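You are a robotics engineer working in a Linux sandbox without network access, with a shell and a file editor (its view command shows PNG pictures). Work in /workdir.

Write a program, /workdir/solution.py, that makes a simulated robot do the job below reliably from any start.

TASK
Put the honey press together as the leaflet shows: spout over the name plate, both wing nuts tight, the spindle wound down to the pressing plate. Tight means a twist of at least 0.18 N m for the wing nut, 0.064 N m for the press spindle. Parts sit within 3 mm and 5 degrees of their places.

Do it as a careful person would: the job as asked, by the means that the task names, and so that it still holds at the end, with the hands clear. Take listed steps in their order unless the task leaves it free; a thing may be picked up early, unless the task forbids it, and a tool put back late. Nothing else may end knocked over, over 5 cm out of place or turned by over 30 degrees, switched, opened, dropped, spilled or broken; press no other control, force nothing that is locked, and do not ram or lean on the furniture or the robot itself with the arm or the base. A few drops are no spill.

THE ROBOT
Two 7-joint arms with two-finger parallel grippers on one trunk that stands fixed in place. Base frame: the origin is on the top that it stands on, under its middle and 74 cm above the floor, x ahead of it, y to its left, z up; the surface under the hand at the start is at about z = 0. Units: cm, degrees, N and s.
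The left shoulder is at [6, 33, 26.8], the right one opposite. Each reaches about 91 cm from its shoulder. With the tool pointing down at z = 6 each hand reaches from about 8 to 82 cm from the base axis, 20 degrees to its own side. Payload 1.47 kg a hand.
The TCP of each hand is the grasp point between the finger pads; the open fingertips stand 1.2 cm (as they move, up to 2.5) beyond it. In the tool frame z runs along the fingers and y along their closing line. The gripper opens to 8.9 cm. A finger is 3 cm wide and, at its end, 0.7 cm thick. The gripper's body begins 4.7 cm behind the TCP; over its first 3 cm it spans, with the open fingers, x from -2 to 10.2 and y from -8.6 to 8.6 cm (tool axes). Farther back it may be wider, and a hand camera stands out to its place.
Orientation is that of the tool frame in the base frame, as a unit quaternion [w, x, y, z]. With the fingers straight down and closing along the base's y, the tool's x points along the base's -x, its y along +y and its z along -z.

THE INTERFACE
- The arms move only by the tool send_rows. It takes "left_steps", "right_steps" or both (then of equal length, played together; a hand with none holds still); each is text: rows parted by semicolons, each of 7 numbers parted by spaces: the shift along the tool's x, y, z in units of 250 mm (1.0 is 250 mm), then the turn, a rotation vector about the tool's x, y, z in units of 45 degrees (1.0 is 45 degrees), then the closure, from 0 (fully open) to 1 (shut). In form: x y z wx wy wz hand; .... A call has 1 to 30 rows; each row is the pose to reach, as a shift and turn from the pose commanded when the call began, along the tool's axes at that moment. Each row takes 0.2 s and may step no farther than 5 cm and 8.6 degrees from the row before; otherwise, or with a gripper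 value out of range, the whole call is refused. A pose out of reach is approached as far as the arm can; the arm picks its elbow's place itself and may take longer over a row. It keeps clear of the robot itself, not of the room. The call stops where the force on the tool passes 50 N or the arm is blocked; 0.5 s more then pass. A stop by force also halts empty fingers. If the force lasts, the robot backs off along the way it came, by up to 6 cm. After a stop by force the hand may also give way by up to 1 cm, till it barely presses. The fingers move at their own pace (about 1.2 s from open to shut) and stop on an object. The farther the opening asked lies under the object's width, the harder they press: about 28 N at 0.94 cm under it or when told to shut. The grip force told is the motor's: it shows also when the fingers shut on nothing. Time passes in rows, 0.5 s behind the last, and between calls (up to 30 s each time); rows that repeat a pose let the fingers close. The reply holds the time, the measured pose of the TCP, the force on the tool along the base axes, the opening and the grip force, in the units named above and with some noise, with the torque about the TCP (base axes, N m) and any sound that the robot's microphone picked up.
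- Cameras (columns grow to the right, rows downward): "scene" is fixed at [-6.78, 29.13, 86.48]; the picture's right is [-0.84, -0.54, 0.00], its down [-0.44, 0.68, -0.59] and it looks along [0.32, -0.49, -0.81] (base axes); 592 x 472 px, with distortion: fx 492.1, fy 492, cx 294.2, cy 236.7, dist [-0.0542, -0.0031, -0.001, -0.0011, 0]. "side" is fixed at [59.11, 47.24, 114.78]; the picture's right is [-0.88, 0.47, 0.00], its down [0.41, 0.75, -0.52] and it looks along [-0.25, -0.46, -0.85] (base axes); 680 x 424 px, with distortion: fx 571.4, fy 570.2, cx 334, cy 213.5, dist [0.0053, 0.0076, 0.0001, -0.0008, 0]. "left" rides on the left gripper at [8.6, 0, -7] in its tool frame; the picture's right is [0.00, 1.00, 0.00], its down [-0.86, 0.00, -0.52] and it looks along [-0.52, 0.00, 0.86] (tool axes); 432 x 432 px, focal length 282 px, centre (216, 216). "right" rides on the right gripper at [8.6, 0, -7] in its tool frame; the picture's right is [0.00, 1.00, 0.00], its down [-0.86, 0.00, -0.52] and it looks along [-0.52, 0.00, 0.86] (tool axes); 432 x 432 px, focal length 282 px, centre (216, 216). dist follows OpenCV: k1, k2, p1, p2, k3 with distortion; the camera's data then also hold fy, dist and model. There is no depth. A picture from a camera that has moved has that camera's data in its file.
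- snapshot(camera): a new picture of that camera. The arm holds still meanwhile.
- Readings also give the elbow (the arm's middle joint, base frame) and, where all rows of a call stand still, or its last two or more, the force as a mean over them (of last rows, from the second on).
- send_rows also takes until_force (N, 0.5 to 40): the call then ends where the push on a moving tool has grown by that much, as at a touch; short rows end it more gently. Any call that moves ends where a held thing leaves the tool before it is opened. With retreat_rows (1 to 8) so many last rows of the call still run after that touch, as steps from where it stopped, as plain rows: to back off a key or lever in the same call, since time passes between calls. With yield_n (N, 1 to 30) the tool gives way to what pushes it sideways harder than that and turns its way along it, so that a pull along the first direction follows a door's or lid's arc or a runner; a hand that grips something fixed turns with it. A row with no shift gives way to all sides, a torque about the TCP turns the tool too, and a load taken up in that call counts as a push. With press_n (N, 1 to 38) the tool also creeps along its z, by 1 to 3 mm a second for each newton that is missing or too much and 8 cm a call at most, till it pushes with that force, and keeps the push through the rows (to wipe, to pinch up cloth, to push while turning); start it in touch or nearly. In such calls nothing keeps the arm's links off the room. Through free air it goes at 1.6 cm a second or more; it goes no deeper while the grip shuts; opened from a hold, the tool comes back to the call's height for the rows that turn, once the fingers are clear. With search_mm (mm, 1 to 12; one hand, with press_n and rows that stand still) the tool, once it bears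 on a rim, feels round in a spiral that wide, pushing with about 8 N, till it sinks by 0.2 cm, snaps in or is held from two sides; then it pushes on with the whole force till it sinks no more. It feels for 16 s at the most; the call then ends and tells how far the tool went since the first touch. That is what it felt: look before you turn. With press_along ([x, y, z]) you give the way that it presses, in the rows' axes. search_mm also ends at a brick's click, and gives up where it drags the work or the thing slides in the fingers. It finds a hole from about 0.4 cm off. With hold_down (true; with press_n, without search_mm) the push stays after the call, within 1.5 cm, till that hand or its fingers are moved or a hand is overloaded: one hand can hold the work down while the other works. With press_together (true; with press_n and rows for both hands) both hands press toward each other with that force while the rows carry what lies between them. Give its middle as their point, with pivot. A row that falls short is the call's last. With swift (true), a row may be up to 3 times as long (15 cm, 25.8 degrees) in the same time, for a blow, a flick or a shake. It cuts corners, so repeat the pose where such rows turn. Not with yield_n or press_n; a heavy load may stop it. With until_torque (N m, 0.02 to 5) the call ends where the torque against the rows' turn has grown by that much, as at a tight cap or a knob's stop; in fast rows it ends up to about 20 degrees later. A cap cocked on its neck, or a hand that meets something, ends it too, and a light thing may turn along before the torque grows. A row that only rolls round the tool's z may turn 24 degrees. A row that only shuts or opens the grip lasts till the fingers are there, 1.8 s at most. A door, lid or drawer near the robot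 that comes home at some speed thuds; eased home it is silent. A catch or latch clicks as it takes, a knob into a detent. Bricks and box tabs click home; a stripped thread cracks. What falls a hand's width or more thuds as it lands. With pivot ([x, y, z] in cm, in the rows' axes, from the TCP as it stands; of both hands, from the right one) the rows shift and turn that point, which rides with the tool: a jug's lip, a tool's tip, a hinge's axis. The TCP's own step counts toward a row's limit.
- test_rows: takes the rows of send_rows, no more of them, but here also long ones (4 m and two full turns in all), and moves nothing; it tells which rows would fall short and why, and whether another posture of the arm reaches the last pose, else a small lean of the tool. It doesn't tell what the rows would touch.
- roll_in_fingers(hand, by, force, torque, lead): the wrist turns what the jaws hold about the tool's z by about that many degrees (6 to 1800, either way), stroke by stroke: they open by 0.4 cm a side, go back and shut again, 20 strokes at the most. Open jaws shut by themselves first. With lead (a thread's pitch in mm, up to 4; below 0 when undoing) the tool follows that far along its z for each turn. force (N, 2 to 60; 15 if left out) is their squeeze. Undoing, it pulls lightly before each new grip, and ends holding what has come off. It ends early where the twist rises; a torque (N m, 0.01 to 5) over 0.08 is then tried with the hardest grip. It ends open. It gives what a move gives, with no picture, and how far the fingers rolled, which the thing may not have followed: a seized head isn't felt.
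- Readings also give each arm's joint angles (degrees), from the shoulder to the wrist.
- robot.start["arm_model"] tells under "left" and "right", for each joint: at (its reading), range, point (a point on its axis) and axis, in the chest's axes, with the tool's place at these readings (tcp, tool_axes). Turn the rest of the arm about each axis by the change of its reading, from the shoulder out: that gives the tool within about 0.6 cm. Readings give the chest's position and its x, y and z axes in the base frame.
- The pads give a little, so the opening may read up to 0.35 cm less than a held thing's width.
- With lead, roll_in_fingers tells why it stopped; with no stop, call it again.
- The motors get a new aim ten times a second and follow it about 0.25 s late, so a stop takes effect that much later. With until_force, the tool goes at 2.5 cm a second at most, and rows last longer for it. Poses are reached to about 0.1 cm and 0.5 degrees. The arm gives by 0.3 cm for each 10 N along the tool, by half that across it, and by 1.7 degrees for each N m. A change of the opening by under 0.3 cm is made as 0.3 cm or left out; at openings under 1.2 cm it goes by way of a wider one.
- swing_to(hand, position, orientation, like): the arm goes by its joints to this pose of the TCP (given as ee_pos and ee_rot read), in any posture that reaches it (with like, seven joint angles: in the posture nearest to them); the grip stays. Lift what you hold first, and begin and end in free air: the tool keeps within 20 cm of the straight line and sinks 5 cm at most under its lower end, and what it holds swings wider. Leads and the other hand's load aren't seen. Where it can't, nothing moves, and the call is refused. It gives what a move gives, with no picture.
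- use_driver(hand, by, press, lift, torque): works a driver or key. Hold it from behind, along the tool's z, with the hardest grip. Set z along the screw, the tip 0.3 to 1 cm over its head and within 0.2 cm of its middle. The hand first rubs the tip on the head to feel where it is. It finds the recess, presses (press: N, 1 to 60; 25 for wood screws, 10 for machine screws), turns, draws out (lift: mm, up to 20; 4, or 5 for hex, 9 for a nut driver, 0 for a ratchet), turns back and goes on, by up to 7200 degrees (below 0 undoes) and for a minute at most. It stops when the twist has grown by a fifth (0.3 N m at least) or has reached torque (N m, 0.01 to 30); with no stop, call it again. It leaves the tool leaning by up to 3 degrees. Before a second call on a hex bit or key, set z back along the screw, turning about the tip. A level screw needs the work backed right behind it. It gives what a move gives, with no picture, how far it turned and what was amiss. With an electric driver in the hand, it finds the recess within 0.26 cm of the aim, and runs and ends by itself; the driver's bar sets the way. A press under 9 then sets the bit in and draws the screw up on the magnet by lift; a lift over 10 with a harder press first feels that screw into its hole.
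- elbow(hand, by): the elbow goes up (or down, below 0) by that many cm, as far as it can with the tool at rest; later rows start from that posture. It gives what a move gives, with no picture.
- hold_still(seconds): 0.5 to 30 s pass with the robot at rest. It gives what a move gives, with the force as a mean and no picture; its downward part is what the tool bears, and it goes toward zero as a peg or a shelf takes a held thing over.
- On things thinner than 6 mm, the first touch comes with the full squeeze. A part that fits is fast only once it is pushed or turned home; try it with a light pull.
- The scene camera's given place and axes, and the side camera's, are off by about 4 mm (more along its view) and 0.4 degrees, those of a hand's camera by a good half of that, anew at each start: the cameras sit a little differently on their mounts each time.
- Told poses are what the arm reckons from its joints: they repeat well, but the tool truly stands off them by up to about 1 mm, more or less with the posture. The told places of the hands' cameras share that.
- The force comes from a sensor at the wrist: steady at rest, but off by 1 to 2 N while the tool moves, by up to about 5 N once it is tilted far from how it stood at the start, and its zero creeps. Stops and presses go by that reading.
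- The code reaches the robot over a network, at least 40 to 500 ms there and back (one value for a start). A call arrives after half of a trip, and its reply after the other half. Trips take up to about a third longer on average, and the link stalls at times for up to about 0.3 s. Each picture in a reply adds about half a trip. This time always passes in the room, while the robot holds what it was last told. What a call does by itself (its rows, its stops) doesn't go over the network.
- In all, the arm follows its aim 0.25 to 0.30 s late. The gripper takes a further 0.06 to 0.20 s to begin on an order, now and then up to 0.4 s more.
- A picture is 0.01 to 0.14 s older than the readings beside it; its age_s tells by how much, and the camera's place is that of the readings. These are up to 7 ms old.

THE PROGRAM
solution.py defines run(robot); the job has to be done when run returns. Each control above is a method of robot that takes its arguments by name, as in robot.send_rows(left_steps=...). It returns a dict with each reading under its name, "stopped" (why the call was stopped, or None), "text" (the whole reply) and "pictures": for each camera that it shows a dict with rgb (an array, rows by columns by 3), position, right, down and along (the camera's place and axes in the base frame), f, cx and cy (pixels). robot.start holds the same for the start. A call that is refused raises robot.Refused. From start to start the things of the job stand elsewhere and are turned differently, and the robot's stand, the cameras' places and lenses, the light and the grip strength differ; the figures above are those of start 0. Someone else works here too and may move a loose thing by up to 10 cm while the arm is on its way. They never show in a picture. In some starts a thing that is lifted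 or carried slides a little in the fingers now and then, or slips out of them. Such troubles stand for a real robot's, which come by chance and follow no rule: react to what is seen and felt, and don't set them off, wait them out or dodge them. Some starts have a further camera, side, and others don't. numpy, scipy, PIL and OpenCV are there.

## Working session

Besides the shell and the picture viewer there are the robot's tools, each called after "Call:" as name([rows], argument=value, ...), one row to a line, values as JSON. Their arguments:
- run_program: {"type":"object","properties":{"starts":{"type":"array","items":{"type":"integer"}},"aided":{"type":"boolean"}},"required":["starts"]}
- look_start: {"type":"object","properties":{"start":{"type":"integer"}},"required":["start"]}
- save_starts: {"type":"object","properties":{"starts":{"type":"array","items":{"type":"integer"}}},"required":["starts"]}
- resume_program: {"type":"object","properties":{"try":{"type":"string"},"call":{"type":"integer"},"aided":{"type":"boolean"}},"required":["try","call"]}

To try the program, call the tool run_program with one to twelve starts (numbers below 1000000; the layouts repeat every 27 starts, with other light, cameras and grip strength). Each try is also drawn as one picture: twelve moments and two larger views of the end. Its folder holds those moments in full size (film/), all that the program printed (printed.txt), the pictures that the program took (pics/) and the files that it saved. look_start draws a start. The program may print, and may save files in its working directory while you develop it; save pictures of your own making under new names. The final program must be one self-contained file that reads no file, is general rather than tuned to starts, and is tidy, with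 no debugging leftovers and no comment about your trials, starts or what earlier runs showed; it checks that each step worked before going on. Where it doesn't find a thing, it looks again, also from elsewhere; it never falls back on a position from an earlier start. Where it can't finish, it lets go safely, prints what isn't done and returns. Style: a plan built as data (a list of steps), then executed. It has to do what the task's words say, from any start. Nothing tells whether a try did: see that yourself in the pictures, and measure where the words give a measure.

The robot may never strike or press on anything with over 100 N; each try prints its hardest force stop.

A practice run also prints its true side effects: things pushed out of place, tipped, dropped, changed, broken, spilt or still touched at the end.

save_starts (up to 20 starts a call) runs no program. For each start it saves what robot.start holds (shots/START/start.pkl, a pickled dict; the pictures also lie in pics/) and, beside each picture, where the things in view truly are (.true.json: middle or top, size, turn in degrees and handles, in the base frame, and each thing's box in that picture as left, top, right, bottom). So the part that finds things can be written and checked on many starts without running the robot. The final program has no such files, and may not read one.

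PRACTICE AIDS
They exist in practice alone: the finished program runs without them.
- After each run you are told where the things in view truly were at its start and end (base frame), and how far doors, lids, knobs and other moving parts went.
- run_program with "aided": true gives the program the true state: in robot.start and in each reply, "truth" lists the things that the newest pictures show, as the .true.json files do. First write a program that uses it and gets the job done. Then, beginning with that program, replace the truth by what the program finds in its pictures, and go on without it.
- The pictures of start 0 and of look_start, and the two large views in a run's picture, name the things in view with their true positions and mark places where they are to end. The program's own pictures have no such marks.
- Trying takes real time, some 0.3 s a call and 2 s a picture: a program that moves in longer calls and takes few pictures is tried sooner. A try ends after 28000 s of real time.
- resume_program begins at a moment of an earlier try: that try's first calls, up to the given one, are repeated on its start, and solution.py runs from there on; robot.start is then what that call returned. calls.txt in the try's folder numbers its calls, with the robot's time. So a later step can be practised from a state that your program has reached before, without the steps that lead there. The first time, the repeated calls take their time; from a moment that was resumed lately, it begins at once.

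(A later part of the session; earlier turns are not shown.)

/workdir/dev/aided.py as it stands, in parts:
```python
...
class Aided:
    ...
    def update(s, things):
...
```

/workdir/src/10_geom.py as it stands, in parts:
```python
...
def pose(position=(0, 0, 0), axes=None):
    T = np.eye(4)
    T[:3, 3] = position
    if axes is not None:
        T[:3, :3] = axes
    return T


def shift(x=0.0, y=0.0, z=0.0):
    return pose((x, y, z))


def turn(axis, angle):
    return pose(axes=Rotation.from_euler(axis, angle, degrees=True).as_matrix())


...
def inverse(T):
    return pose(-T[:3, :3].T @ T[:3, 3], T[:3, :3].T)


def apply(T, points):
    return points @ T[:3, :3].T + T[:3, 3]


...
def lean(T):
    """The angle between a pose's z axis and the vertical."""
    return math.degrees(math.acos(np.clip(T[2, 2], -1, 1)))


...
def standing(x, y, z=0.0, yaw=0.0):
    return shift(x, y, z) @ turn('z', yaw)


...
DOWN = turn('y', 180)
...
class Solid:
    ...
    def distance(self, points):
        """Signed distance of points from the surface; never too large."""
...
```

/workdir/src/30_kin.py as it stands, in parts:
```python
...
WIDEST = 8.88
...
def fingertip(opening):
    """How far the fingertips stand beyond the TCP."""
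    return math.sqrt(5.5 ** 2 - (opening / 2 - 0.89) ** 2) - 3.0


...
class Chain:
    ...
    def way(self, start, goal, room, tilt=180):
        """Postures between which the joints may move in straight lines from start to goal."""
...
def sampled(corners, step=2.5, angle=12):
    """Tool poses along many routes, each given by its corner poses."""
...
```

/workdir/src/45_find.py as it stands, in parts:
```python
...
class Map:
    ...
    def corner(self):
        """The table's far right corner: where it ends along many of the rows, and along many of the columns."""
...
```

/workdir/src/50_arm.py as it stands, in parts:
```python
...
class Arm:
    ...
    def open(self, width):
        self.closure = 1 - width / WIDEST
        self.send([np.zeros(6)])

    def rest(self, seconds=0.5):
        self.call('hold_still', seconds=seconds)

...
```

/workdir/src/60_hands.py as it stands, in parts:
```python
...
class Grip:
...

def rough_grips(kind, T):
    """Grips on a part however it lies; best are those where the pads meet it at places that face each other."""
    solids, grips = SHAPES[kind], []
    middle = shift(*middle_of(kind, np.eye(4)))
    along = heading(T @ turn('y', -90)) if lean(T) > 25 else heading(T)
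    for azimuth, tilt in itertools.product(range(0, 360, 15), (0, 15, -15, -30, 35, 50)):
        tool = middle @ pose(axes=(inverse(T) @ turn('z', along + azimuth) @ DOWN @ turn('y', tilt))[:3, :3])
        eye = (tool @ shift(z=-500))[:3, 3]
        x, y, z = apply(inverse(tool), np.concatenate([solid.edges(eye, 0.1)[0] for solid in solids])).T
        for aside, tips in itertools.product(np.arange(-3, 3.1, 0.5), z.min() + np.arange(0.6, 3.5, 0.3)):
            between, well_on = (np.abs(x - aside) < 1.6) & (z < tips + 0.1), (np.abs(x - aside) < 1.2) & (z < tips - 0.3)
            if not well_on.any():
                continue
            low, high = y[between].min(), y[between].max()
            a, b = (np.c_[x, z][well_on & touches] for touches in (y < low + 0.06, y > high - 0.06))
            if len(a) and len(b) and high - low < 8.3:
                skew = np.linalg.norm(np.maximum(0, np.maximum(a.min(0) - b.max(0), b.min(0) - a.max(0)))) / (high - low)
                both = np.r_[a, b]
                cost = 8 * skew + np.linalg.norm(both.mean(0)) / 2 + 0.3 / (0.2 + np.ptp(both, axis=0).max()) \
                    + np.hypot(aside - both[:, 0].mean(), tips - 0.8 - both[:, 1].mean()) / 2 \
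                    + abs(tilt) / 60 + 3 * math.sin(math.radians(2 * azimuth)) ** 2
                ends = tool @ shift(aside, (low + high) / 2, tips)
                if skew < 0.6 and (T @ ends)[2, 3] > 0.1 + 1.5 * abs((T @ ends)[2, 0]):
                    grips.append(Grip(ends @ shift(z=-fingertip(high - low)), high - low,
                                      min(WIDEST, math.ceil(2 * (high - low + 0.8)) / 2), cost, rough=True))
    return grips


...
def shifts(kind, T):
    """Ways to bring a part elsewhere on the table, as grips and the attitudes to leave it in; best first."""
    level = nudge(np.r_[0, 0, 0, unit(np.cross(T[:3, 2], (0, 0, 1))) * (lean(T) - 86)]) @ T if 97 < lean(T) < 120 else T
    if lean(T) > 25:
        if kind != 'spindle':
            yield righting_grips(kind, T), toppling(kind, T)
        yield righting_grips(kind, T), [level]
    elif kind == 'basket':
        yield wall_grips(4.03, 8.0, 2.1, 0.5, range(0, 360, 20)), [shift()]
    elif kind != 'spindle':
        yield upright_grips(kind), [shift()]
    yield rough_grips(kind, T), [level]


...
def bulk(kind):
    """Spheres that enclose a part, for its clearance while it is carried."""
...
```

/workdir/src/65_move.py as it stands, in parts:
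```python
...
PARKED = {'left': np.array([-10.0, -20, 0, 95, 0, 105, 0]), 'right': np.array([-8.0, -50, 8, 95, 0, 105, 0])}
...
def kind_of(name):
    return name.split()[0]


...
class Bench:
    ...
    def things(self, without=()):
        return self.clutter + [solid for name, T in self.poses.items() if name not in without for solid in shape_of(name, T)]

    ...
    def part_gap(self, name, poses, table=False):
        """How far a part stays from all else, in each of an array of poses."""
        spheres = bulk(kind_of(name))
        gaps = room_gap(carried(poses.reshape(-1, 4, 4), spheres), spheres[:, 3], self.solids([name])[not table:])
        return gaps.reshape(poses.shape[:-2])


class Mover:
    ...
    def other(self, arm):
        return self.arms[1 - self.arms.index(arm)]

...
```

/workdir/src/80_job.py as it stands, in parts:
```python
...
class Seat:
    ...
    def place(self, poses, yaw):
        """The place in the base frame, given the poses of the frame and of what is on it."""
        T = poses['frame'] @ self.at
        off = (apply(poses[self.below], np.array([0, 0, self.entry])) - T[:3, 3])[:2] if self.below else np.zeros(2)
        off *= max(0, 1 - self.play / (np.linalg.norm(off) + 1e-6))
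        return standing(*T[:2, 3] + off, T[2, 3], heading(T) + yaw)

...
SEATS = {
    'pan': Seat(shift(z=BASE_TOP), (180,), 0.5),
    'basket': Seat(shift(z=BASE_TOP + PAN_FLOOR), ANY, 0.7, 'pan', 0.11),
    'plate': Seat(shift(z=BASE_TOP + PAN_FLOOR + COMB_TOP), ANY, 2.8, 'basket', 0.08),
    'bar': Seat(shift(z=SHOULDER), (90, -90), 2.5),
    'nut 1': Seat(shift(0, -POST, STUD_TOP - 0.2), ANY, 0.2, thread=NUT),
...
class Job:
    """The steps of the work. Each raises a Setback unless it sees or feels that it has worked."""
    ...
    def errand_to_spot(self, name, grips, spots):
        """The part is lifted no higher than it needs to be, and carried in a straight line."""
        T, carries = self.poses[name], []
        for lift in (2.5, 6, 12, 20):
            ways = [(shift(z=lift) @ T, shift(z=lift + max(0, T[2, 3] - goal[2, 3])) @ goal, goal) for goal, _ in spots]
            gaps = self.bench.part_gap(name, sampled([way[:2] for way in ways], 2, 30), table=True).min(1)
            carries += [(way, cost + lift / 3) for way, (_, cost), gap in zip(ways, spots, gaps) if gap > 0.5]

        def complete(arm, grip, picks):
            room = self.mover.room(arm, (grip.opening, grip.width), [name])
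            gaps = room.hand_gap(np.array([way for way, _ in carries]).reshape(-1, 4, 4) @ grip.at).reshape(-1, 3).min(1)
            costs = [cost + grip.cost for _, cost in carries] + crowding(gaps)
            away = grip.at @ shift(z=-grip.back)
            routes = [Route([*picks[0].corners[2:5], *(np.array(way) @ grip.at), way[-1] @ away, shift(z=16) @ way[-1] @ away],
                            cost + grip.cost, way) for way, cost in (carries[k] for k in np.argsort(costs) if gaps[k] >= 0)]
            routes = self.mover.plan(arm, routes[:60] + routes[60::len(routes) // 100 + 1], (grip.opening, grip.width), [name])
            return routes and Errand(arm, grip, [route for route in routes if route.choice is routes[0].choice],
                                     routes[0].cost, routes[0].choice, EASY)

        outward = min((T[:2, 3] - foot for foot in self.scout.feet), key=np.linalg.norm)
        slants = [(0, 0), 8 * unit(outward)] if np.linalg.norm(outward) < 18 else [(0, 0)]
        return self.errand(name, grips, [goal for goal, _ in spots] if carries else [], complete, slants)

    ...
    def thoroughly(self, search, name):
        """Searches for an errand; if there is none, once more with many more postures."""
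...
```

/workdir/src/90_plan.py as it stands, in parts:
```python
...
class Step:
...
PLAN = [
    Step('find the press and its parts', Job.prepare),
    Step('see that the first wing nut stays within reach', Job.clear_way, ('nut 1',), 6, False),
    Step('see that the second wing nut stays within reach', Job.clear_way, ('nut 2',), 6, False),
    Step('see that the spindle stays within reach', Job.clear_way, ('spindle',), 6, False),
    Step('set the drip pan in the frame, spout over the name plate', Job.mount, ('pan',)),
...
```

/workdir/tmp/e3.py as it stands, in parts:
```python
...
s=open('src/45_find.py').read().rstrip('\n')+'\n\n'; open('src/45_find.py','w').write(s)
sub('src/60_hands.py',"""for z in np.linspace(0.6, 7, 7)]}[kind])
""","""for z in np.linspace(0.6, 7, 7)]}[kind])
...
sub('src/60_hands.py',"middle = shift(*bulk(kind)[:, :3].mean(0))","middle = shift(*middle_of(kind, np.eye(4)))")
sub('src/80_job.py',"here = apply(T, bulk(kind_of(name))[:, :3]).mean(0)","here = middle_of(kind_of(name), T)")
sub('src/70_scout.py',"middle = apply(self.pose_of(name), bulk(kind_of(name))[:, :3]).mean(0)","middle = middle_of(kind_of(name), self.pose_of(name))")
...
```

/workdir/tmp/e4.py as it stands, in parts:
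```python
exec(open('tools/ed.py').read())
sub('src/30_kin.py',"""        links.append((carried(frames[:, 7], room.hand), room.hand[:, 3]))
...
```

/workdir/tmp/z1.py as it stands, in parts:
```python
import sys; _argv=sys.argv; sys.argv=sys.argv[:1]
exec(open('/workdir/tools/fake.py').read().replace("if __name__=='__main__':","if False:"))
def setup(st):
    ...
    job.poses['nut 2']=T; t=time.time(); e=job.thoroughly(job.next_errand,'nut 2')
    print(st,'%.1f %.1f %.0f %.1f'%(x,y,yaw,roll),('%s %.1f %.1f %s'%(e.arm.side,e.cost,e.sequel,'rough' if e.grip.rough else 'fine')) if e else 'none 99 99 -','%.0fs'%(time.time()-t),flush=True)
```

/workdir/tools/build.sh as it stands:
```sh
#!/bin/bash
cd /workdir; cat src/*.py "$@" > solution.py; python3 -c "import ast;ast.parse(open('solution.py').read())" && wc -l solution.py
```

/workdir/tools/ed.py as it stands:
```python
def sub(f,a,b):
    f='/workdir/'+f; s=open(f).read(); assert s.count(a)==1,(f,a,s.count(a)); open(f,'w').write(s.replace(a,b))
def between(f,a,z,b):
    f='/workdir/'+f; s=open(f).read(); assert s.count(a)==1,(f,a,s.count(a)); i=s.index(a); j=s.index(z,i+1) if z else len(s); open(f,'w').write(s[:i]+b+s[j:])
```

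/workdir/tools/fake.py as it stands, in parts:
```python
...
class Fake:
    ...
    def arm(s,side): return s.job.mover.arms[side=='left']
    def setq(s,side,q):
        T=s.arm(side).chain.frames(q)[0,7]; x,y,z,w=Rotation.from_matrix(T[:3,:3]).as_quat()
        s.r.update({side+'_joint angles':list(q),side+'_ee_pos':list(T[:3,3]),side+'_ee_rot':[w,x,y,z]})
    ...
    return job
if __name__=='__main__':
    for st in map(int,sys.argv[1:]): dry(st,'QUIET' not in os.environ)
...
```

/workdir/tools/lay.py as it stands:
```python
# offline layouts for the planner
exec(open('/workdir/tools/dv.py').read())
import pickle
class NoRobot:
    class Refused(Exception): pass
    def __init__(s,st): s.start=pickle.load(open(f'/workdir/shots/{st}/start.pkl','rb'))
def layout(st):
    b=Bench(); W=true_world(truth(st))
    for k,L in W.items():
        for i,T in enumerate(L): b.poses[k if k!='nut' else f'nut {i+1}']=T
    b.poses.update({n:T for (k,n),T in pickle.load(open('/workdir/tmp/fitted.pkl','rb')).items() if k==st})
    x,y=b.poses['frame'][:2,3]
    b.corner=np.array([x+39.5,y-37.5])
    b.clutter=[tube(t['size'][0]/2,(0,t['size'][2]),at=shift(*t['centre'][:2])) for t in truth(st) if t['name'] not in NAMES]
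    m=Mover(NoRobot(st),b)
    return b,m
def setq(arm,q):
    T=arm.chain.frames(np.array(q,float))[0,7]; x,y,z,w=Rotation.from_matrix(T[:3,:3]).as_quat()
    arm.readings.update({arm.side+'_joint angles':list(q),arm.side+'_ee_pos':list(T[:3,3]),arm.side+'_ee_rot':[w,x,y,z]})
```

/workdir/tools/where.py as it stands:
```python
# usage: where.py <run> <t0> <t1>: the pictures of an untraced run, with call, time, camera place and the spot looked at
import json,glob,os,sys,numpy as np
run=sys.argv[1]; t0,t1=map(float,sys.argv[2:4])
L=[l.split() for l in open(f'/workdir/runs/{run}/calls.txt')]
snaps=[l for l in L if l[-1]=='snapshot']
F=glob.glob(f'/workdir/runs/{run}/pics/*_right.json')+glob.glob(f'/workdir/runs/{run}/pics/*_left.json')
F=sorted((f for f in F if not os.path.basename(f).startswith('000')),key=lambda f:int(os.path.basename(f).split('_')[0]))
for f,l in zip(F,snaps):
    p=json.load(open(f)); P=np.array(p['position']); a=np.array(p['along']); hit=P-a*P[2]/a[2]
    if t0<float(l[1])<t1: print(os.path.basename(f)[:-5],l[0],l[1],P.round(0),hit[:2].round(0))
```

View /workdir/tmp/m.png

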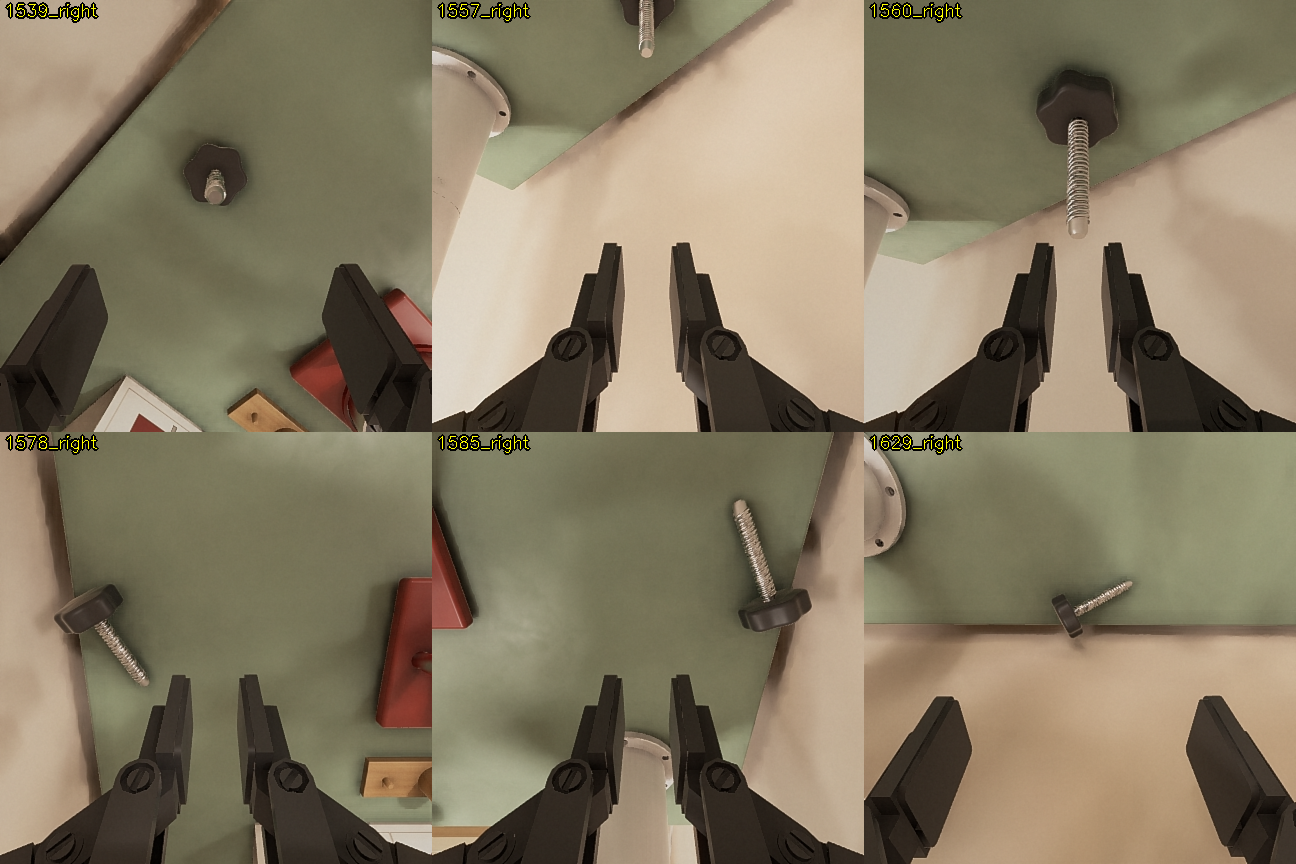

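```bash
cd /workdir; cat > tmp/z2.py <<'E'
# dead-zone map: z2.py <seed> <kind> [near]  or  z2.py redo <file> ; prints the errand found for random lying poses
import sys; _argv=sys.argv; sys.argv=sys.argv[:1]
exec(open('/workdir/tools/fake.py').read().replace("if __name__=='__main__':","if False:"))
JOBS={}
def setup(st,name):
    if (st,name) in JOBS: return JOBS[st,name]
    r=Fake(st); job=r.job=Job(r); r.true,_=layout(st); r.out=[]; r.step=''
    for a in job.mover.arms: r.setq(a.side,PARKED[a.side]); a.rest(); a.aim=a.tool
    job.bench.corner=r.true.corner.copy(); job.poses.update({k:v.copy() for k,v in r.true.poses.items()}); job.bench.clutter=r.true.clutter; job.scout.calibrated=set(job.mover.arms)
    for part in itertools.takewhile(lambda p:p!=name,SEATS): job.poses[part]=SEATS[part].place(job.poses,SEATS[part].yaws[0])
    JOBS[st,name]=job
    return job
def lying(name,x,y,yaw,roll):
    if name=='spindle': return standing(x,y,0,yaw)@(shift(0,5,0.42)@turn('x',76.5)@turn('z',30) if roll<100 else shift(z=9.1)@turn('x',180))
    if name=='nut 2': return standing(x,y,0,yaw)@shift(0,1.1,0.89)@turn('x',90)@turn('z',roll)
    return standing(x,y,0,yaw)
def test(st,name,x,y,yaw,roll):
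    job=setup(st,name); job.poses[name]=T=lying(name,x,y,yaw,roll); t=time.process_time(); e=job.thoroughly(job.next_errand,name)
    print(st,name.replace(' ','_'),'%.1f %.1f %.0f %.1f'%(x,y,yaw,roll),('%s %.1f %.1f %s lean %.0f'%(e.arm.side,e.cost,e.sequel,'rough' if e.grip.rough else 'fine',180-lean(T@e.grip.at))) if e else 'none 99 99 -','%.0fs'%(time.process_time()-t),flush=True)
    return e
if __name__=='__main__':
  if _argv[1]=='redo':
    for l in open(_argv[2]):
      w=l.split()
      if w[6]=='none' or float(w[8])>=60: test(int(w[0]),w[1].replace('_',' '),*map(float,w[2:6]))
    sys.exit()
  rng=np.random.default_rng(int(_argv[1])); name=_argv[2].replace('_',' '); near=float(_argv[3]) if len(_argv)>3 else 99
  while True:
    st=int(rng.choice((10,12,3,7,16))); job=setup(st,name); F=job.poses['frame'][:2,3]
    x,y=rng.uniform(6,56),rng.uniform(job.bench.corner[1],F[1]+25); yaw=rng.uniform(0,360); roll=rng.choice([0,18.5,-18.5]) if name!='spindle' else rng.choice([0]*6+[180]); T=lying(name,x,y,yaw,roll)
    P=apply(T,bulk(kind_of(name))[:,:3]); R=bulk(kind_of(name))[:,3]; S=job.bench.things([name])+job.scout.robot
    gap=min((s.distance(P)-R).min() for s in S); wall=(P[:,1]-R).min()-job.bench.corner[1]
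    if gap<-0.1 or wall<-1.5 or (abs(x-F[0])<7 and abs(y-F[1])<10) or min(gap,wall)>near: continue
    test(st,name,x,y,yaw,roll)
E
export OMP_NUM_THREADS=1 OPENBLAS_NUM_THREADS=1; (timeout 420 python3 tmp/z2.py 1 spindle 4 > tmp/z2s.txt 2>&1 &) ; timeout 420 python3 tmp/z2.py 2 nut_2 3 > tmp/z2n.txt 2>&1; sleep 2; cat tmp/z2s.txt tmp/z2n.txt
```

```text
3 spindle 53.5 -39.0 342 0.0 right 9.1 5.8 rough lean 15 10s
16 spindle 45.4 -29.1 163 0.0 right 4.0 0.0 fine lean 30 0s
7 spindle 6.4 -12.6 259 0.0 right 11.6 6.3 rough lean 15 9s
3 spindle 20.1 -34.5 230 0.0 right 7.6 7.2 rough lean 30 6s
16 spindle 54.2 -38.6 174 0.0 right 6.9 0.0 fine lean 0 0s
16 spindle 9.1 3.6 59 0.0 right 6.1 0.0 fine lean 40 0s
7 spindle 37.7 -29.2 261 0.0 right 5.3 6.6 rough lean 30 4s
3 spindle 27.6 6.2 228 0.0 right 5.1 0.0 fine lean 15 1s
7 spindle 18.2 -36.9 26 180.0 right 9.4 5.0 rough lean 30 6s
12 spindle 24.4 -46.1 73 0.0 right 8.3 3.3 rough lean 35 7s
3 spindle 21.7 -28.4 208 0.0 right 13.1 0.0 fine lean 40 1s
16 spindle 45.3 -29.6 277 0.0 right 6.0 0.0 fine lean 15 1s
7 spindle 21.4 -28.3 339 0.0 right 7.8 6.1 rough lean 30 7s
12 spindle 36.3 -2.6 227 0.0 right 3.5 0.0 fine lean 40 1s
12 spindle 18.6 -48.3 347 0.0 none 99 99 - 2s
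3 spindle 53.6 -38.4 184 0.0 right 6.5 0.0 fine lean 0 0s
10 spindle 24.0 -57.2 216 0.0 right 7.8 8.5 rough lean 30 13s
10 spindle 40.3 -53.2 139 0.0 right 3.7 0.0 fine lean 15 1s
16 spindle 10.6 -8.5 222 0.0 right 14.6 3.8 rough lean 35 15s
10 spindle 43.8 -58.9 60 0.0 none 99 99 - 2s
3 spindle 35.2 -43.9 19 0.0 none 99 99 - 2s
12 spindle 19.4 -35.3 297 0.0 right 10.8 8.2 rough lean 30 13s
12 spindle 12.3 -2.6 299 0.0 right 9.1 3.2 rough lean 30 10s
16 spindle 44.9 -30.6 329 0.0 right 5.1 0.0 fine lean 15 1s
10 spindle 16.8 -42.9 195 0.0 right 8.6 8.6 rough lean 30 16s
7 spindle 7.9 -47.3 76 0.0 none 99 99 - 4s
7 spindle 13.9 -35.7 151 0.0 left 12.5 3.1 rough lean 50 9s
7 spindle 15.9 -46.5 142 180.0 right 9.6 5.0 rough lean 50 8s
3 spindle 43.9 -28.5 130 0.0 right 3.4 0.0 fine lean 30 0s
12 spindle 41.7 7.3 275 0.0 right 3.2 0.0 fine lean 40 1s
7 spindle 42.2 -2.7 98 0.0 right 5.0 0.0 fine lean 15 1s
3 spindle 46.1 7.5 326 0.0 right 4.2 0.0 fine lean 15 0s
3 spindle 10.9 -24.5 164 180.0 right 9.9 5.0 rough lean 30 6s
7 spindle 32.6 -30.3 318 0.0 right 5.7 10.4 rough lean 15 6s
7 spindle 12.8 -3.5 243 180.0 right 8.3 5.0 rough lean 0 12s
3 spindle 49.6 -39.4 153 0.0 right 4.4 0.0 fine lean 15 0s
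12 spindle 40.3 -32.4 218 0.0 right 5.8 0.0 fine lean 0 1s
10 spindle 12.5 -42.6 340 0.0 right 11.0 5.8 rough lean 30 13s
12 spindle 55.6 -50.3 298 180.0 none 99 99 - 4s
16 spindle 10.7 8.8 272 0.0 right 8.2 4.2 rough lean 30 7s
3 spindle 47.1 -29.2 229 0.0 right 5.7 0.0 fine lean 15 1s
3 spindle 16.7 -37.0 26 0.0 right 10.4 6.7 rough lean 50 12s
12 spindle 9.5 -47.4 300 0.0 none 99 99 - 5s
7 spindle 12.4 -20.2 195 0.0 right 4.4 0.0 fine lean 30 0s
3 spindle 24.4 6.1 329 0.0 right 5.8 0.0 fine lean 15 1s
16 spindle 15.0 3.3 121 0.0 right 3.2 0.0 fine lean 40 1s
10 spindle 16.9 -41.0 138 0.0 right 12.1 7.6 rough lean 30 14s
16 spindle 14.1 -26.3 30 0.0 right 14.9 5.6 rough lean 30 13s
7 spindle 30.9 -46.9 185 0.0 right 5.7 0.0 fine lean 30 0s
12 spindle 24.6 -45.7 189 0.0 right 17.2 0.0 fine lean 30 1s
16 spindle 50.6 13.1 132 0.0 left 4.1 0.0 fine lean 40 0s
16 spindle 47.0 10.3 58 0.0 right 4.8 0.0 fine lean 15 0s
3 spindle 44.8 -32.8 106 0.0 right 5.3 0.0 fine lean 15 1s
12 spindle 30.2 -30.6 196 0.0 right 12.4 5.9 rough lean 30 31s
10 spindle 38.0 -36.0 319 0.0 right 5.2 0.0 fine lean 50 0s
7 spindle 19.9 -12.3 341 0.0 left 8.8 0.0 fine lean 0 1s
3 spindle 20.3 -33.7 278 0.0 right 8.1 5.8 rough lean 30 16s
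7 spindle 49.2 -43.9 310 0.0 right 6.7 6.0 rough lean 15 10s
16 spindle 21.9 1.6 115 0.0 right 5.6 5.4 rough lean 15 5s
3 spindle 9.8 6.5 313 0.0 right 8.0 4.7 rough lean 15 11s
16 spindle 40.4 5.9 141 0.0 right 6.3 0.0 fine lean 15 1s
3 spindle 43.7 -43.1 50 0.0 right 9.1 3.9 rough lean 50 10s
12 spindle 35.8 -1.8 70 0.0 right 3.4 0.0 fine lean 30 1s
12 spindle 39.2 4.9 16 0.0 right 3.1 0.0 fine lean 30 0s
16 spindle 45.6 -23.8 309 180.0 right 8.8 5.0 rough lean 35 14s
10 spindle 11.4 -3.9 243 0.0 right 7.6 3.2 rough lean 30 16s
12 spindle 47.9 7.7 302 0.0 right 7.3 0.0 fine lean 40 1s
3 spindle 9.9 10.3 343 0.0 right 8.7 2.2 rough lean 0 6s
10 spindle 8.7 -10.6 267 0.0 right 9.0 3.2 rough lean 30 28s
3 spindle 6.4 -20.8 102 180.0 right 9.3 5.0 rough lean 30 6s
3 spindle 42.8 -26.7 14 0.0 right 5.5 0.0 fine lean 15 1s
16 nut_2 40.2 -23.5 67 -18.5 right 6.7 13.4 rough lean 15 13s
7 nut_2 11.2 -40.4 318 0.0 none 99 99 - 12s
3 nut_2 36.7 3.8 179 -18.5 right 4.6 10.0 rough lean 15 5s
7 nut_2 6.3 -43.8 76 18.5 none 99 99 - 5s
7 nut_2 21.1 -14.7 103 18.5 right 7.5 12.4 rough lean 15 15s
7 nut_2 54.1 -49.3 75 -18.5 none 99 99 - 3s
16 nut_2 44.5 -44.0 67 18.5 right 9.7 15.1 rough lean 30 20s
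12 nut_2 8.6 8.0 221 -18.5 right 6.7 9.7 rough lean 15 8s
10 nut_2 8.2 -7.8 201 -18.5 right 11.5 10.7 rough lean 30 12s
10 nut_2 15.6 -28.7 104 -18.5 right 13.5 10.2 rough lean 50 7s
3 nut_2 6.2 8.7 242 0.0 left 9.0 10.9 rough lean 0 7s
3 nut_2 24.0 -4.4 31 18.5 right 9.5 12.2 rough lean 0 7s
10 nut_2 39.9 -32.2 329 18.5 right 8.3 11.4 rough lean 0 12s
12 nut_2 17.9 -48.2 268 -18.5 right 15.0 11.2 rough lean 50 12s
10 nut_2 18.2 -33.7 128 -18.5 none 99 99 - 6s
10 nut_2 42.7 -46.4 4 -18.5 right 6.1 12.0 rough lean 0 12s
10 nut_2 53.8 -52.4 55 -18.5 none 99 99 - 3s
7 nut_2 13.5 -50.2 224 0.0 none 99 99 - 4s
12 nut_2 18.2 -20.1 153 18.5 right 16.8 11.2 rough lean 35 17s
16 nut_2 14.0 -36.8 110 0.0 right 13.5 60.0 rough lean 50 114s
12 nut_2 42.7 -49.3 104 0.0 right 8.1 11.4 rough lean 30 11s
7 nut_2 8.8 -5.8 131 0.0 right 12.1 12.1 rough lean 30 11s
3 nut_2 16.9 -46.6 116 18.5 none 99 99 - 2s
10 nut_2 30.6 -58.6 112 18.5 right 9.0 12.6 rough lean 30 7s
12 nut_2 11.3 -24.1 85 -18.5 right 14.4 10.8 rough lean 35 13s
16 nut_2 23.2 -25.0 88 -18.5 right 8.7 13.7 rough lean 50 13s
12 nut_2 45.0 -49.7 196 18.5 right 25.9 17.0 rough lean 50 25s
10 nut_2 12.5 -25.0 51 -18.5 right 13.6 13.5 rough lean 35 14s
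3 nut_2 31.8 -24.5 356 -18.5 right 9.7 10.4 rough lean 30 5s
12 nut_2 37.0 -9.9 37 -18.5 right 7.9 10.8 rough lean 15 8s
```

```bash
cd /workdir; cp -r src bak/src_final4; python3 - <<'E'
exec(open('tools/ed.py').read())
sub('src/80_job.py',"""        T, carries = self.poses[name], []
        for lift in (2.5, 6, 12, 20):
            ways = [(shift(z=lift) @ T, shift(z=lift + max(0, T[2, 3] - goal[2, 3])) @ goal, goal) for goal, _ in spots]
            gaps = self.bench.part_gap(name, sampled([way[:2] for way in ways], 2, 30), table=True).min(1)
            carries += [(way, cost + lift / 3) for way, (_, cost), gap in zip(ways, spots, gaps) if gap > 0.5]
""","""        T, carries = self.poses[name], []
        needed = min(0.5, self.bench.part_gap(name, shift(z=20) @ T) - 0.1)     # less only at a wall
        for lift in (2.5, 6, 12, 20):
            ways = [(shift(z=lift) @ T, shift(z=lift + max(0, T[2, 3] - goal[2, 3])) @ goal, goal) for goal, _ in spots]
            gaps = self.bench.part_gap(name, sampled([way[:2] for way in ways], 2, 30), table=True).min(1)
            carries += [(way, cost + lift / 3) for way, (_, cost), gap in zip(ways, spots, gaps) if gap > needed]
""")
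E
echo "16 spindle 31.3 -44.2 111 0.0 none 99 99 -" >> tmp/z2s.txt
export OMP_NUM_THREADS=1 OPENBLAS_NUM_THREADS=1; (timeout 400 python3 tmp/z2.py redo tmp/z2s.txt > tmp/a.txt 2>&1 &) ; grep none tmp/z2n.txt > tmp/z2n0.txt; timeout 400 python3 tmp/z2.py redo tmp/z2n0.txt; cat tmp/a.txt; cat tools/fake.py | head -70
```

```text
7 nut_2 11.2 -40.4 318 0.0 none 99 99 - 12s
7 nut_2 6.3 -43.8 76 18.5 none 99 99 - 5s
7 nut_2 54.1 -49.3 75 -18.5 none 99 99 - 3s
10 nut_2 18.2 -33.7 128 -18.5 none 99 99 - 6s
10 nut_2 53.8 -52.4 55 -18.5 none 99 99 - 3s
7 nut_2 13.5 -50.2 224 0.0 none 99 99 - 4s
3 nut_2 16.9 -46.6 116 18.5 none 99 99 - 3s
12 spindle 18.6 -48.3 347 0.0 none 99 99 - 5s
10 spindle 43.8 -58.9 60 0.0 right 16.6 3.5 rough lean 35 9s
3 spindle 35.2 -43.9 19 0.0 right 10.3 7.5 rough lean 30 10s
7 spindle 7.9 -47.3 76 0.0 none 99 99 - 4s
12 spindle 55.6 -50.3 298 180.0 right 15.2 5.0 rough lean 50 7s
# kinematic dry run of the whole job on a layout (no vision, no contact)
exec(open('/workdir/tools/lay.py').read())
import time
class Fake:
    class Refused(Exception): pass
    def __init__(s,st):
        s.start=pickle.load(open(f'/workdir/shots/{st}/start.pkl','rb')); s.r={k:v for k,v in s.start.items() if k.startswith(('left_','right_'))}; s.n=0; s.job=None; s.worst=9; s.swings=0
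    def arm(s,side): return s.job.mover.arms[side=='left']
    def setq(s,side,q):
        T=s.arm(side).chain.frames(q)[0,7]; x,y,z,w=Rotation.from_matrix(T[:3,:3]).as_quat()
        s.r.update({side+'_joint angles':list(q),side+'_ee_pos':list(T[:3,3]),side+'_ee_rot':[w,x,y,z]})
    def reply(s): s.n+=1; return dict(s.r,stopped=None)
    def watch(s,side,q):
        a=s.arm(side); B=a.chain.body(q,s.r[side+'_gripper_width']); B=B[len(a.chain.spheres[0]):]
        g=room_gap(B[None,:,:3],B[:,3],s.true.solids()[1:3]+shape_of('leaflet',s.true.poses['leaflet'])+s.true.clutter)[0]
        if g<s.worst and s.n>6: s.worst=g; s.where=s.step+side[0]+str(s.n)
    def send_rows(s,**kw):
        side='left' if 'left_steps' in kw else 'right'; a=s.arm(side); q=a.joints[None]; T0=a.tool; prev=T0
        for row in kw[side+'_steps'].split(';'):
            v=np.array(row.split(),float); T=T0@nudge(np.r_[v[:3]*25,v[3:6]*45]); d,an=apart(prev,T); prev=T
            assert d<=5 and (an<=8.6 or (an<=24 and not v[:5].any())),(d,an)
            q,miss=a.chain.track(q,T[None],3); q=np.clip(q,*a.chain.limits); s.watch(side,q[0])
        s.setq(side,q[0]); w=WIDEST*(1-v[6]); s.r[side+'_gripper_width']=w if w>0.01 else s.width
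        return s.reply()
    def swing_to(s,hand,like,**kw):
        for q in np.linspace(s.arm(hand).joints,like,12): s.watch(hand,q)
        s.setq(hand,np.array(like)); s.swings+=1; return s.reply()
    def hold_still(s,**kw): return s.reply()
class V:
    def __init__(s,arm): s.arm=arm
    def inside(s,*a): return True
    def sees(s,*a): return np.ones(1)
Arm.picture=lambda s: V(s)
Scout.refit=lambda s,name,*a,**k: s.poses[name]
Scout.in_hand=lambda s,*a,**k: None
Scout.see_press=lambda s,*a,**k: dict(s.poses)
Scout.inspect=lambda s,name: s.close_views(name,NEAR[kind_of(name)])[1]
Job.review=lambda s: s.scout.close_views('plate',32)
def insert(s,arm,place,search):
    arm.move(place@inverse(arm.load))
    if SEATS[arm.held].thread: arm.orbit((arm.tool@arm.load)[:3,3],FIRST_TURN,0,5)
    return True
Job.insert=insert
def screw_down(s,name):
    arm,last=s.reach_round(name); T=s.poses[name]; arm.orbit(T[:3,3],wrap(heading(T)-last-90)+90,0); arm.roll(-180); T[2,3]=SEATS[name].thread.end; s.mover.rise(arm)
Job.screw_down=screw_down
_clasp=Job.clasp
def clasp(s,arm,name,grip):
    arm.robot.width=grip.width; arm.robot.out.append('%s%s%d'%(name[0]+name[-1],arm.side[0].upper(),180-lean(arm.tool))+('(w%.1f)'%grip.width if (name in SMALL and grip.width<3.9 and grip.width!=1.8 or name=='basket' and grip.width<1) else '')); _clasp(s,arm,name,grip)
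Job.clasp=clasp
def set_down(s,arm,goal):
    arm.move(goal@inverse(arm.load)); n=arm.held; T0=s.poses[n]; s.let_go(arm); T=s.poses[n]; arm.robot.out.append('>%.0f/%.0fcm/up%.0f'%(lean(T),apart(T0,T)[0],s.lift))
    if lean(T)<35: s.poses[n]=standing(*T[:2,3],0,heading(T))
    elif n[:3]=='nut' and abs(T[2,0])<.1: s.poses[n]=T@turn('z',18.5)
Job.set_down=set_down
_re=Job.run_errand
def run_errand(s,name,e):
    s.lift=e.stages[0][2,3]-s.poses[name][2,3] if e.stages else 0; s.mover.arms[0].robot.out.append('c%.0f+%.0f'%(e.cost,e.sequel)); _re(s,name,e)
Job.run_errand=run_errand
def dry(st,verbose=False):
    r=Fake(st); job=r.job=Job(r); r.true,_=layout(st); r.out=[]; t0=time.time(); r.step='prepare'
    for a in job.mover.arms: r.setq(a.side,a.joints); a.rest()
    try:
        for a in job.mover.arms: a.move(shift(z=max(0,38-a.tool[2,3]))@a.tool)
        arm=job.mover.arms[0]; n=0
        for x,y,az in STATIONS:
            with contextlib.suppress(NoRoom):
                job.mover.look(arm,(x,max(y,job.bench.corner[1]+15),0),{52:0,46:1},{24:0,12:.7},around(az)); n+=1
                job.bench.corner=r.true.corner.copy()
        job.poses['frame']=F=r.true.poses['frame']
```

```bash
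cd /workdir; cat tmp/a.txt | tail -3; python3 - <<'E'
exec(open('tools/ed.py').read())
sub('src/60_hands.py','''def rough_grips(kind, T):
    """Grips on a part however it lies; best are those where the pads meet it at places that face each other."""
''','''def rough_grips(kind, T, banks=(0,)):
    """Grips on a part however it lies; best are those where the pads meet it at places that face each other.

    The banks are the angles by which the closing line may slope.
    """
''')
sub('src/60_hands.py','''    for azimuth, tilt in itertools.product(range(0, 360, 15), (0, 15, -15, -30, 35, 50)):
        tool = middle @ pose(axes=(inverse(T) @ turn('z', along + azimuth) @ DOWN @ turn('y', tilt))[:3, :3])
''','''    for azimuth, tilt, bank in itertools.product(range(0, 360, 15), (0, 15, -15, -30, 35, 50), banks):
        tool = middle @ pose(axes=(inverse(T) @ turn('z', along + azimuth) @ DOWN @ turn('x', bank) @ turn('y', tilt))[:3, :3])
''')
sub('src/60_hands.py','''                    + abs(tilt) / 60 + 3 * math.sin(math.radians(2 * azimuth)) ** 2
                ends = tool @ shift(aside, (low + high) / 2, tips)
                if skew < 0.6 and (T @ ends)[2, 3] > 0.1 + 1.5 * abs((T @ ends)[2, 0]):
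                    grips.append(Grip(ends @ shift(z=-fingertip(high - low)), high - low,
                                      min(WIDEST, math.ceil(2 * (high - low + 0.8)) / 2), cost, rough=True))
''','''                    + abs(tilt) / 60 + abs(bank) / 15 + 3 * math.sin(math.radians(2 * azimuth)) ** 2
                ends = tool @ shift(aside, (low + high) / 2, tips)
                opening = min(WIDEST, math.ceil(2 * (high - low + 0.8 + abs(bank) / 40)) / 2)
                if skew < 0.6 and (T @ ends)[2, 3] > 0.1 + np.abs((T @ ends)[2, :2]) @ (1.5, opening / 2):
                    grips.append(Grip(ends @ shift(z=-fingertip(high - low)), high - low, opening, cost, rough=True))
''')
sub('src/60_hands.py','''    yield rough_grips(kind, T), [level]
''','''    for banks in ((0,), (15, -15), (30, -30)):
        yield rough_grips(kind, T, banks), [level]
''')
E
export OMP_NUM_THREADS=1 OPENBLAS_NUM_THREADS=1; tail -2 tmp/z2s.txt; (timeout 500 python3 tmp/z2.py redo tmp/z2s.txt > tmp/a.txt 2>&1 &) ; timeout 500 python3 tmp/z2.py redo tmp/z2n0.txt; sleep 20; cat tmp/a.txt
```

```text
12 spindle 55.6 -50.3 298 180.0 right 15.2 5.0 rough lean 50 7s
12 spindle 9.5 -47.4 300 0.0 none 99 99 - 5s
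16 spindle 31.3 -44.2 111 0.0 right 8.9 3.0 rough lean 50 5s
3 spindle 42.8 -26.7 14 0.0 right 5.5 0.0 fine lean 15 1s
16 spindle 31.3 -44.2 111 0.0 none 99 99 -
7 nut_2 11.2 -40.4 318 0.0 none 99 99 - 22s
7 nut_2 6.3 -43.8 76 18.5 none 99 99 - 14s
7 nut_2 54.1 -49.3 75 -18.5 none 99 99 - 10s
10 nut_2 18.2 -33.7 128 -18.5 none 99 99 - 15s
10 nut_2 53.8 -52.4 55 -18.5 right 23.9 11.5 rough lean 15 6s
7 nut_2 13.5 -50.2 224 0.0 none 99 99 - 11s
3 nut_2 16.9 -46.6 116 18.5 right 18.2 13.5 rough lean 52 8s
12 spindle 18.6 -48.3 347 0.0 none 99 99 - 15s
10 spindle 43.8 -58.9 60 0.0 right 10.6 4.9 rough lean 21 8s
3 spindle 35.2 -43.9 19 0.0 right 10.3 7.5 rough lean 30 10s
7 spindle 7.9 -47.3 76 0.0 none 99 99 - 17s
12 spindle 55.6 -50.3 298 180.0 right 15.2 5.0 rough lean 50 6s
12 spindle 9.5 -47.4 300 0.0 right 16.5 6.1 rough lean 52 8s
16 spindle 31.3 -44.2 111 0.0 right 8.9 3.0 rough lean 50 5s
```

```bash
cd /workdir; cat dev/toss.py; echo ------; cat dev/aid.py; echo ------; cat dev/trace.py; cat tools/lg.sh
```

```text
# ---- development: leaves parts in fallen states on purpose, then goes on with the plan
def toss(job, name, attitudes):
    job.scout.inspect(name); kind, T = kind_of(name), job.poses[name]
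    if kind == 'basket':
        grips = [Grip(pinch((0, 0, 6.6), a, tilt, 1.0, 8.6), 8.6, WIDEST, 0, beside) for a in (0, 180) for tilt in (-15, -30, 0, 15, 30, 45) for beside in (3.2, -3.2)]
    elif kind == 'plate':
        grips = [Grip(pinch((0, 0, 3.8), a, tilt, 1.0, 2.2), 2.2, 4.2, 0) for a in (0, 180) for tilt in (-15, -30, -40, 30, 45, 55)]
    else:
        grips = rough_grips(kind, T) + righting_grips(kind, T) if lean(T) > 25 else upright_grips(kind) + rough_grips(kind, T)
    spots = [(g, c - 0.1 * np.linalg.norm(g[:3, 3] - T[:3, 3])) for g, c in job.free_spots(name, attitudes)]
    e = job.errand_to_spot(name, grips, spots)
    log('TOSS', name, bool(e))
    if e: job.run_errand(name, e)
def toss_bar(job):
    job.scout.inspect('bar'); T = job.poses['bar']
    if lean(T) < 25: toss(job, 'bar', [turn('x', a) for a in (70, -70, 62, -62)]); job.scout.inspect('bar'); T = job.poses['bar']
    toss(job, 'bar', [turn('x', math.copysign(a, T[2, 1])) for a in (160, 150, 145)])
def toss_spindle(job):
    job.scout.inspect('spindle'); T = job.poses['spindle']
    if lean(T) < 25: toss(job, 'spindle', [turn('x', a) for a in (70, -70, 60, -60)]); job.scout.inspect('spindle'); T = job.poses['spindle']
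    roll = np.degrees(np.arctan2(T[2, 0], T[2, 1]))
    toss(job, 'spindle', [turn('x', a) @ turn('z', roll) for a in (170, 162, 155)])
def look_at(job, name):
    job.scout.survey(); job.scout.inspect(name)
PLAN[1:1] = [Step('toss basket', lambda job: toss(job, 'basket', [turn('x', a) for a in (85, -85, 80, -80, 75, -75)]), (), 2, False), Step('look', look_at, ('basket',), 1, False),
            Step('toss spindle', toss_spindle, (), 2, False), Step('look', look_at, ('spindle',), 1, False),
            Step('toss bar', lambda job: toss(job, 'bar', [turn('x', a) for a in (80, -80, 72, -72, 66, -66)]), (), 2, False), Step('look', look_at, ('bar',), 1, False)]
------

# ---- development helpers
import pickle, time, re
np.set_printoptions(precision=2, suppress=True, linewidth=170)
import builtins
def log(*a):
    with open('log.txt', 'a') as f: builtins.print(*a, file=f)
class Spy:
    """Logs calls and stores pictures with readings."""
    def __init__(s, robot):
        s._r = robot; s.start = robot.start; s.Refused = robot.Refused; s.n = 0; s.last = dict(robot.start); s.tag = ''; s.quiet = False; s.extra = {}
    def __getattr__(s, fn):
        def f(**kw):
            try: r = getattr(s._r, fn)(**kw); s.n += 1
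            except s.Refused as e:
                log('REFUSED after #%d' % s.n, fn, str(e)[:90], {k: np.round(v, 1) if isinstance(v, list) else str(v)[:60] for k, v in kw.items()}, s.last.get(kw.get('hand', 'right') + '_joint angles')); raise
            s.last.update({k: v for k, v in r.items() if k != 'pictures'})
            if fn == 'snapshot':
                pickle.dump({'pic': r['pictures'][kw['camera']], 'tag': s.tag, 'cam': kw['camera'], 'extra': s.extra, 'reply': {k: v for k, v in s.last.items() if k not in ('pictures', 'arm_model')}}, open('s%04d_%s.pkl' % (s.n, s.tag), 'wb'))
                return r
            side = kw.get('hand') or ('left' if 'left_steps' in kw else 'right')
            odd = [l for l in r['text'].split('\n') if l and not re.match(r'(time|left_|right_|chest|stops so far|hardest press|(left|right) joints allow)', l)]
            opts = {k: v for k, v in kw.items() if 'steps' not in k and k not in ('position', 'orientation', 'like', 'hand')}
            if 'time' in r and (not s.quiet or odd or r['stopped']):
                log('  #%d t%.0f %s %s %s p%s F%s T%s w%.2f g%.0f' % (s.n, r['time'], fn, side[0], opts or '', r[side + '_ee_pos'], r[side + '_force'], r[side + '_ft_torque'], r[side + '_gripper_width'], r[side + '_grasp_force']),
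                      ('dq %.1f' % np.abs(np.array(kw['like']) - r[side + '_joint angles']).max()) if 'like' in kw else '', ('STOP ' + str(r['stopped'])[:75]) if r['stopped'] else '', ' | '.join(l for l in odd if l != r['stopped']), ('q%s' % r[side + '_joint angles']) if odd or fn == 'swing_to' else '')
            return r
        return f
NAMES = {'drip pan': 'pan', 'comb basket': 'basket', 'pressing plate': 'plate', 'cross bar': 'bar', 'wing nut': 'nut', 'press spindle': 'spindle', 'spindle rest': 'rest', 'honey press frame': 'frame', 'honey press leaflet': 'leaflet'}
def true_pose(t):
    k = NAMES[t['name']]; c = t['centre']; yaw = t['yaw']
    if k == 'frame': return standing(c[0], c[1], 0, yaw + 90)
    if k == 'leaflet': return standing(c[0], c[1], 0, yaw + 90)
    if k == 'pan': return standing(c[0], c[1], c[2] - 1.5, yaw - 90) @ shift(-1.5)
    return standing(*c, yaw) @ turn('x', t['tilt']) @ shift(z=-t['size'][2] / 2)
def true_world(things):
    W = {}
    for t in things:
        if t['name'] in NAMES: W.setdefault(NAMES[t['name']], []).append(true_pose(t))
    return W
------

# ---- development wrapper
import traceback
_run = run
def _truth(spy):
    return true_world(spy.last.get('truth') or []) if spy.last.get('truth') else {}
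def _fmt(T):
    return '%s h%.1f l%.1f' % (T[:3, 3], heading(T), lean(T)) + (' r%.0f' % np.degrees(np.arcsin(T[2, 0])) if lean(T) > 45 else '')
def _err(spy, name, T):
    L = _truth(spy).get(kind_of(name))
    if not L: return ''
    P = min(L, key=lambda P: apart(P, T)[0])
    return 'err%s dh%.1f' % (T[:3, 3] - P[:3, 3], wrap(heading(T) - heading(P), 180))
def _trace(cls, name, after=None):
    f = getattr(cls, name)
    def g(self, *a, **k):
        SPY.depth += 1; t0 = time.process_time()
        if after is None: log('%s> %s %s' % ('>' * SPY.depth, name, [x for x in a if isinstance(x, (str, int, float))])); SPY.tag = name
        try:
            r = f(self, *a, **k)
            if after: after(self, r, *a)
            return r
        except Setback as e:
            log('%s! %s: %s' % ('!' * SPY.depth, name, e)); raise
        finally:
            SPY.depth -= 1
    setattr(cls, name, g)
_fit_pose = fit_pose
def fit_pose(*a, **k):
    SPY.fit = _fit_pose(*a, **k); SPY.fits = SPY.fits[-300:] + [SPY.fit]; return SPY.fit
def _sup(): return 'sup %.2f n%d d%s' % (SPY.fit.support, SPY.fit.count, SPY.fit.values)
for n in ('prepare', 'clear_way', 'mount', 'take', 'set_down', 'run_errand', 'put_on', 'line_up', 'insert', 'sits', 'reach_round', 'wind', 'recover', 'clear_hands', 'let_go', 'review'):
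    _trace(Job, n)
for n in ('survey', 'calibrate', 'name_plate', 'inspect'):
    _trace(Scout, n)
_Fit = Fit
def _best(T):
    f = min((f for f in SPY.fits), key=lambda f: sum(apart(f.pose, T)))
    return 'sup %.2f n%d' % (f.support, f.count)
def _see(s, r, views, lw, singly=None):
    f = SPY.fits[-2 if singly else -1]
    log('    press', _fmt(r['frame']), 'sup %.2f n%d d%s' % (f.support, f.count, f.values), _err(SPY, 'frame', r['frame']))
    if singly: log('    below', singly, _fmt(r[singly]), _sup(), _err(SPY, singly, r[singly]))
_trace(Scout, 'refit', lambda s, r, name, *a: log('    refit', name, _fmt(r), _sup(), _err(SPY, name, r)))
_trace(Scout, 'see_press', _see)
_trace(Scout, 'in_hand', lambda s, r, arm, *a: log('    in hand', arm.held, _fmt(arm.tool @ arm.load), 'sups', np.array([f.support for f in SPY.fits[-11:]]), 'n%d' % SPY.fit.count, 'd', difference(arm.grip.at @ arm.load, np.eye(4)), _err(SPY, arm.held, arm.tool @ arm.load)))
_trace(Scout, 'inspect', lambda s, r, name: log('    inspected', name, _fmt(s.poses[name]), _best(s.poses[name]), _err(SPY, name, s.poses[name])))
_trace(Scout, 'calibrate', lambda s, r, arm: log('    mount', arm.mount))
_trace(Scout, 'survey', lambda s, r: [log('    found', n, _fmt(T), _best(T)) for n, T in s.poses.items()] + [log('    corner', s.bench.corner, 'clutter', [(c.at[:2, 3], round(c.radius, 1)) for c in s.bench.clutter])])
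def _errand(s, r, name, grips, *a):
    log('    errand', name, len(grips), 'spot' if a else 'seat', *((r.arm.side, 'tilt %.0f w%.1f' % (180 - lean(s.poses[name] @ r.grip.at), r.grip.width), 'q', r.routes[0].posture.round(),
        *(('lift %.0f to' % (r.stages[0][2, 3] - s.poses[name][2, 3]), _fmt(r.stages[-1])) if r.stages else ())) if r else ('none',)))
_trace(Job, 'errand_to_seat', _errand); _trace(Job, 'errand_to_spot', _errand)
_trace(Job, 'sits', lambda s, r, name: log('    sits', name, r))
_picture = Arm.picture
def picture(self):
    SPY.extra = {'poses': dict(SPY.job.poses), 'mount': self.mount, 'held': self.held, 'load': self.load, 'corner': SPY.job.bench.corner, 'mounted': set(SPY.job.scout.mounted),
                 'tubes': [(c.at[:2, 3], c.radius, c.span[1]) for c in SPY.job.bench.clutter if c.radius], 'grip': self.grip and vars(self.grip)}
    return _picture(self)
Arm.picture = picture
_init = Job.__init__
def init(self, robot):
    _init(self, robot); SPY.job = self
Job.__init__ = init
def run(robot):
    global SPY
    SPY = Spy(robot); SPY.depth = 0; SPY.fits = []
    try: _run(SPY)
    except Exception:
        log(traceback.format_exc()); print(traceback.format_exc()[-600:])
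    print('calls', SPY.n, 'cpu %.0f' % time.process_time())
#!/bin/bash
# condensed log: run, width, further lines to leave out
grep -v '^  #' /workdir/runs/$1/log.txt | grep -v "^>\|^!!!\|    found\|    corner\|    mount\|    press\|    below\|sits .* False${3:+\\|$3}" | sed 's/sups \[\([0-9.]*\)[^]]*\]/sup \1/; s/^    //; s/  */ /g; s/\[ /[/g; s/ \]/]/g' | cut -c1-${2:-150}
```

```bash
cd /workdir; cat > dev/resume.py <<'E'

def resumed(job):
    F = standing(33, -10.5, 0, 0)
    job.poses['frame'] = F
    for name, yaw in (('pan', 180), ('basket', 0), ('plate', 0), ('bar', 90), ('nut 1', 151), ('nut 2', -65)):
        job.poses[name] = SEATS[name].place(job.poses, yaw)
        if SEATS[name].thread: job.poses[name][2, 3] = SEATS[name].thread.end
        job.scout.mounted.add(name)
    job.bench.corner = np.array([72.4, -48.0]); job.bench.clutter = []
    job.poses['leaflet'] = standing(61.9, -10.5, 0, 0)
    job.upset = True
PLAN[:] = [Step('resume', resumed)] + PLAN[12:]
E
tools/build.sh dev/aid.py dev/trace.py dev/resume.py; grep -n "arm_model" src/*.py dev/*.py | head
```

```text
2313 solution.py
src/50_arm.py:9:        self.chain = Chain(robot.start['arm_model'][side], np.array(robot.start['chest position']))
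dev/aid.py:19:                pickle.dump({'pic': r['pictures'][kw['camera']], 'tag': s.tag, 'cam': kw['camera'], 'extra': s.extra, 'reply': {k: v for k, v in s.last.items() if k not in ('pictures', 'arm_model')}}, open('s%04d_%s.pkl' % (s.n, s.tag), 'wb'))
dev/model.py:6:    robot.start.setdefault('arm_model', MODEL); robot.start.setdefault('chest position', [0, 0, 26.8])
```

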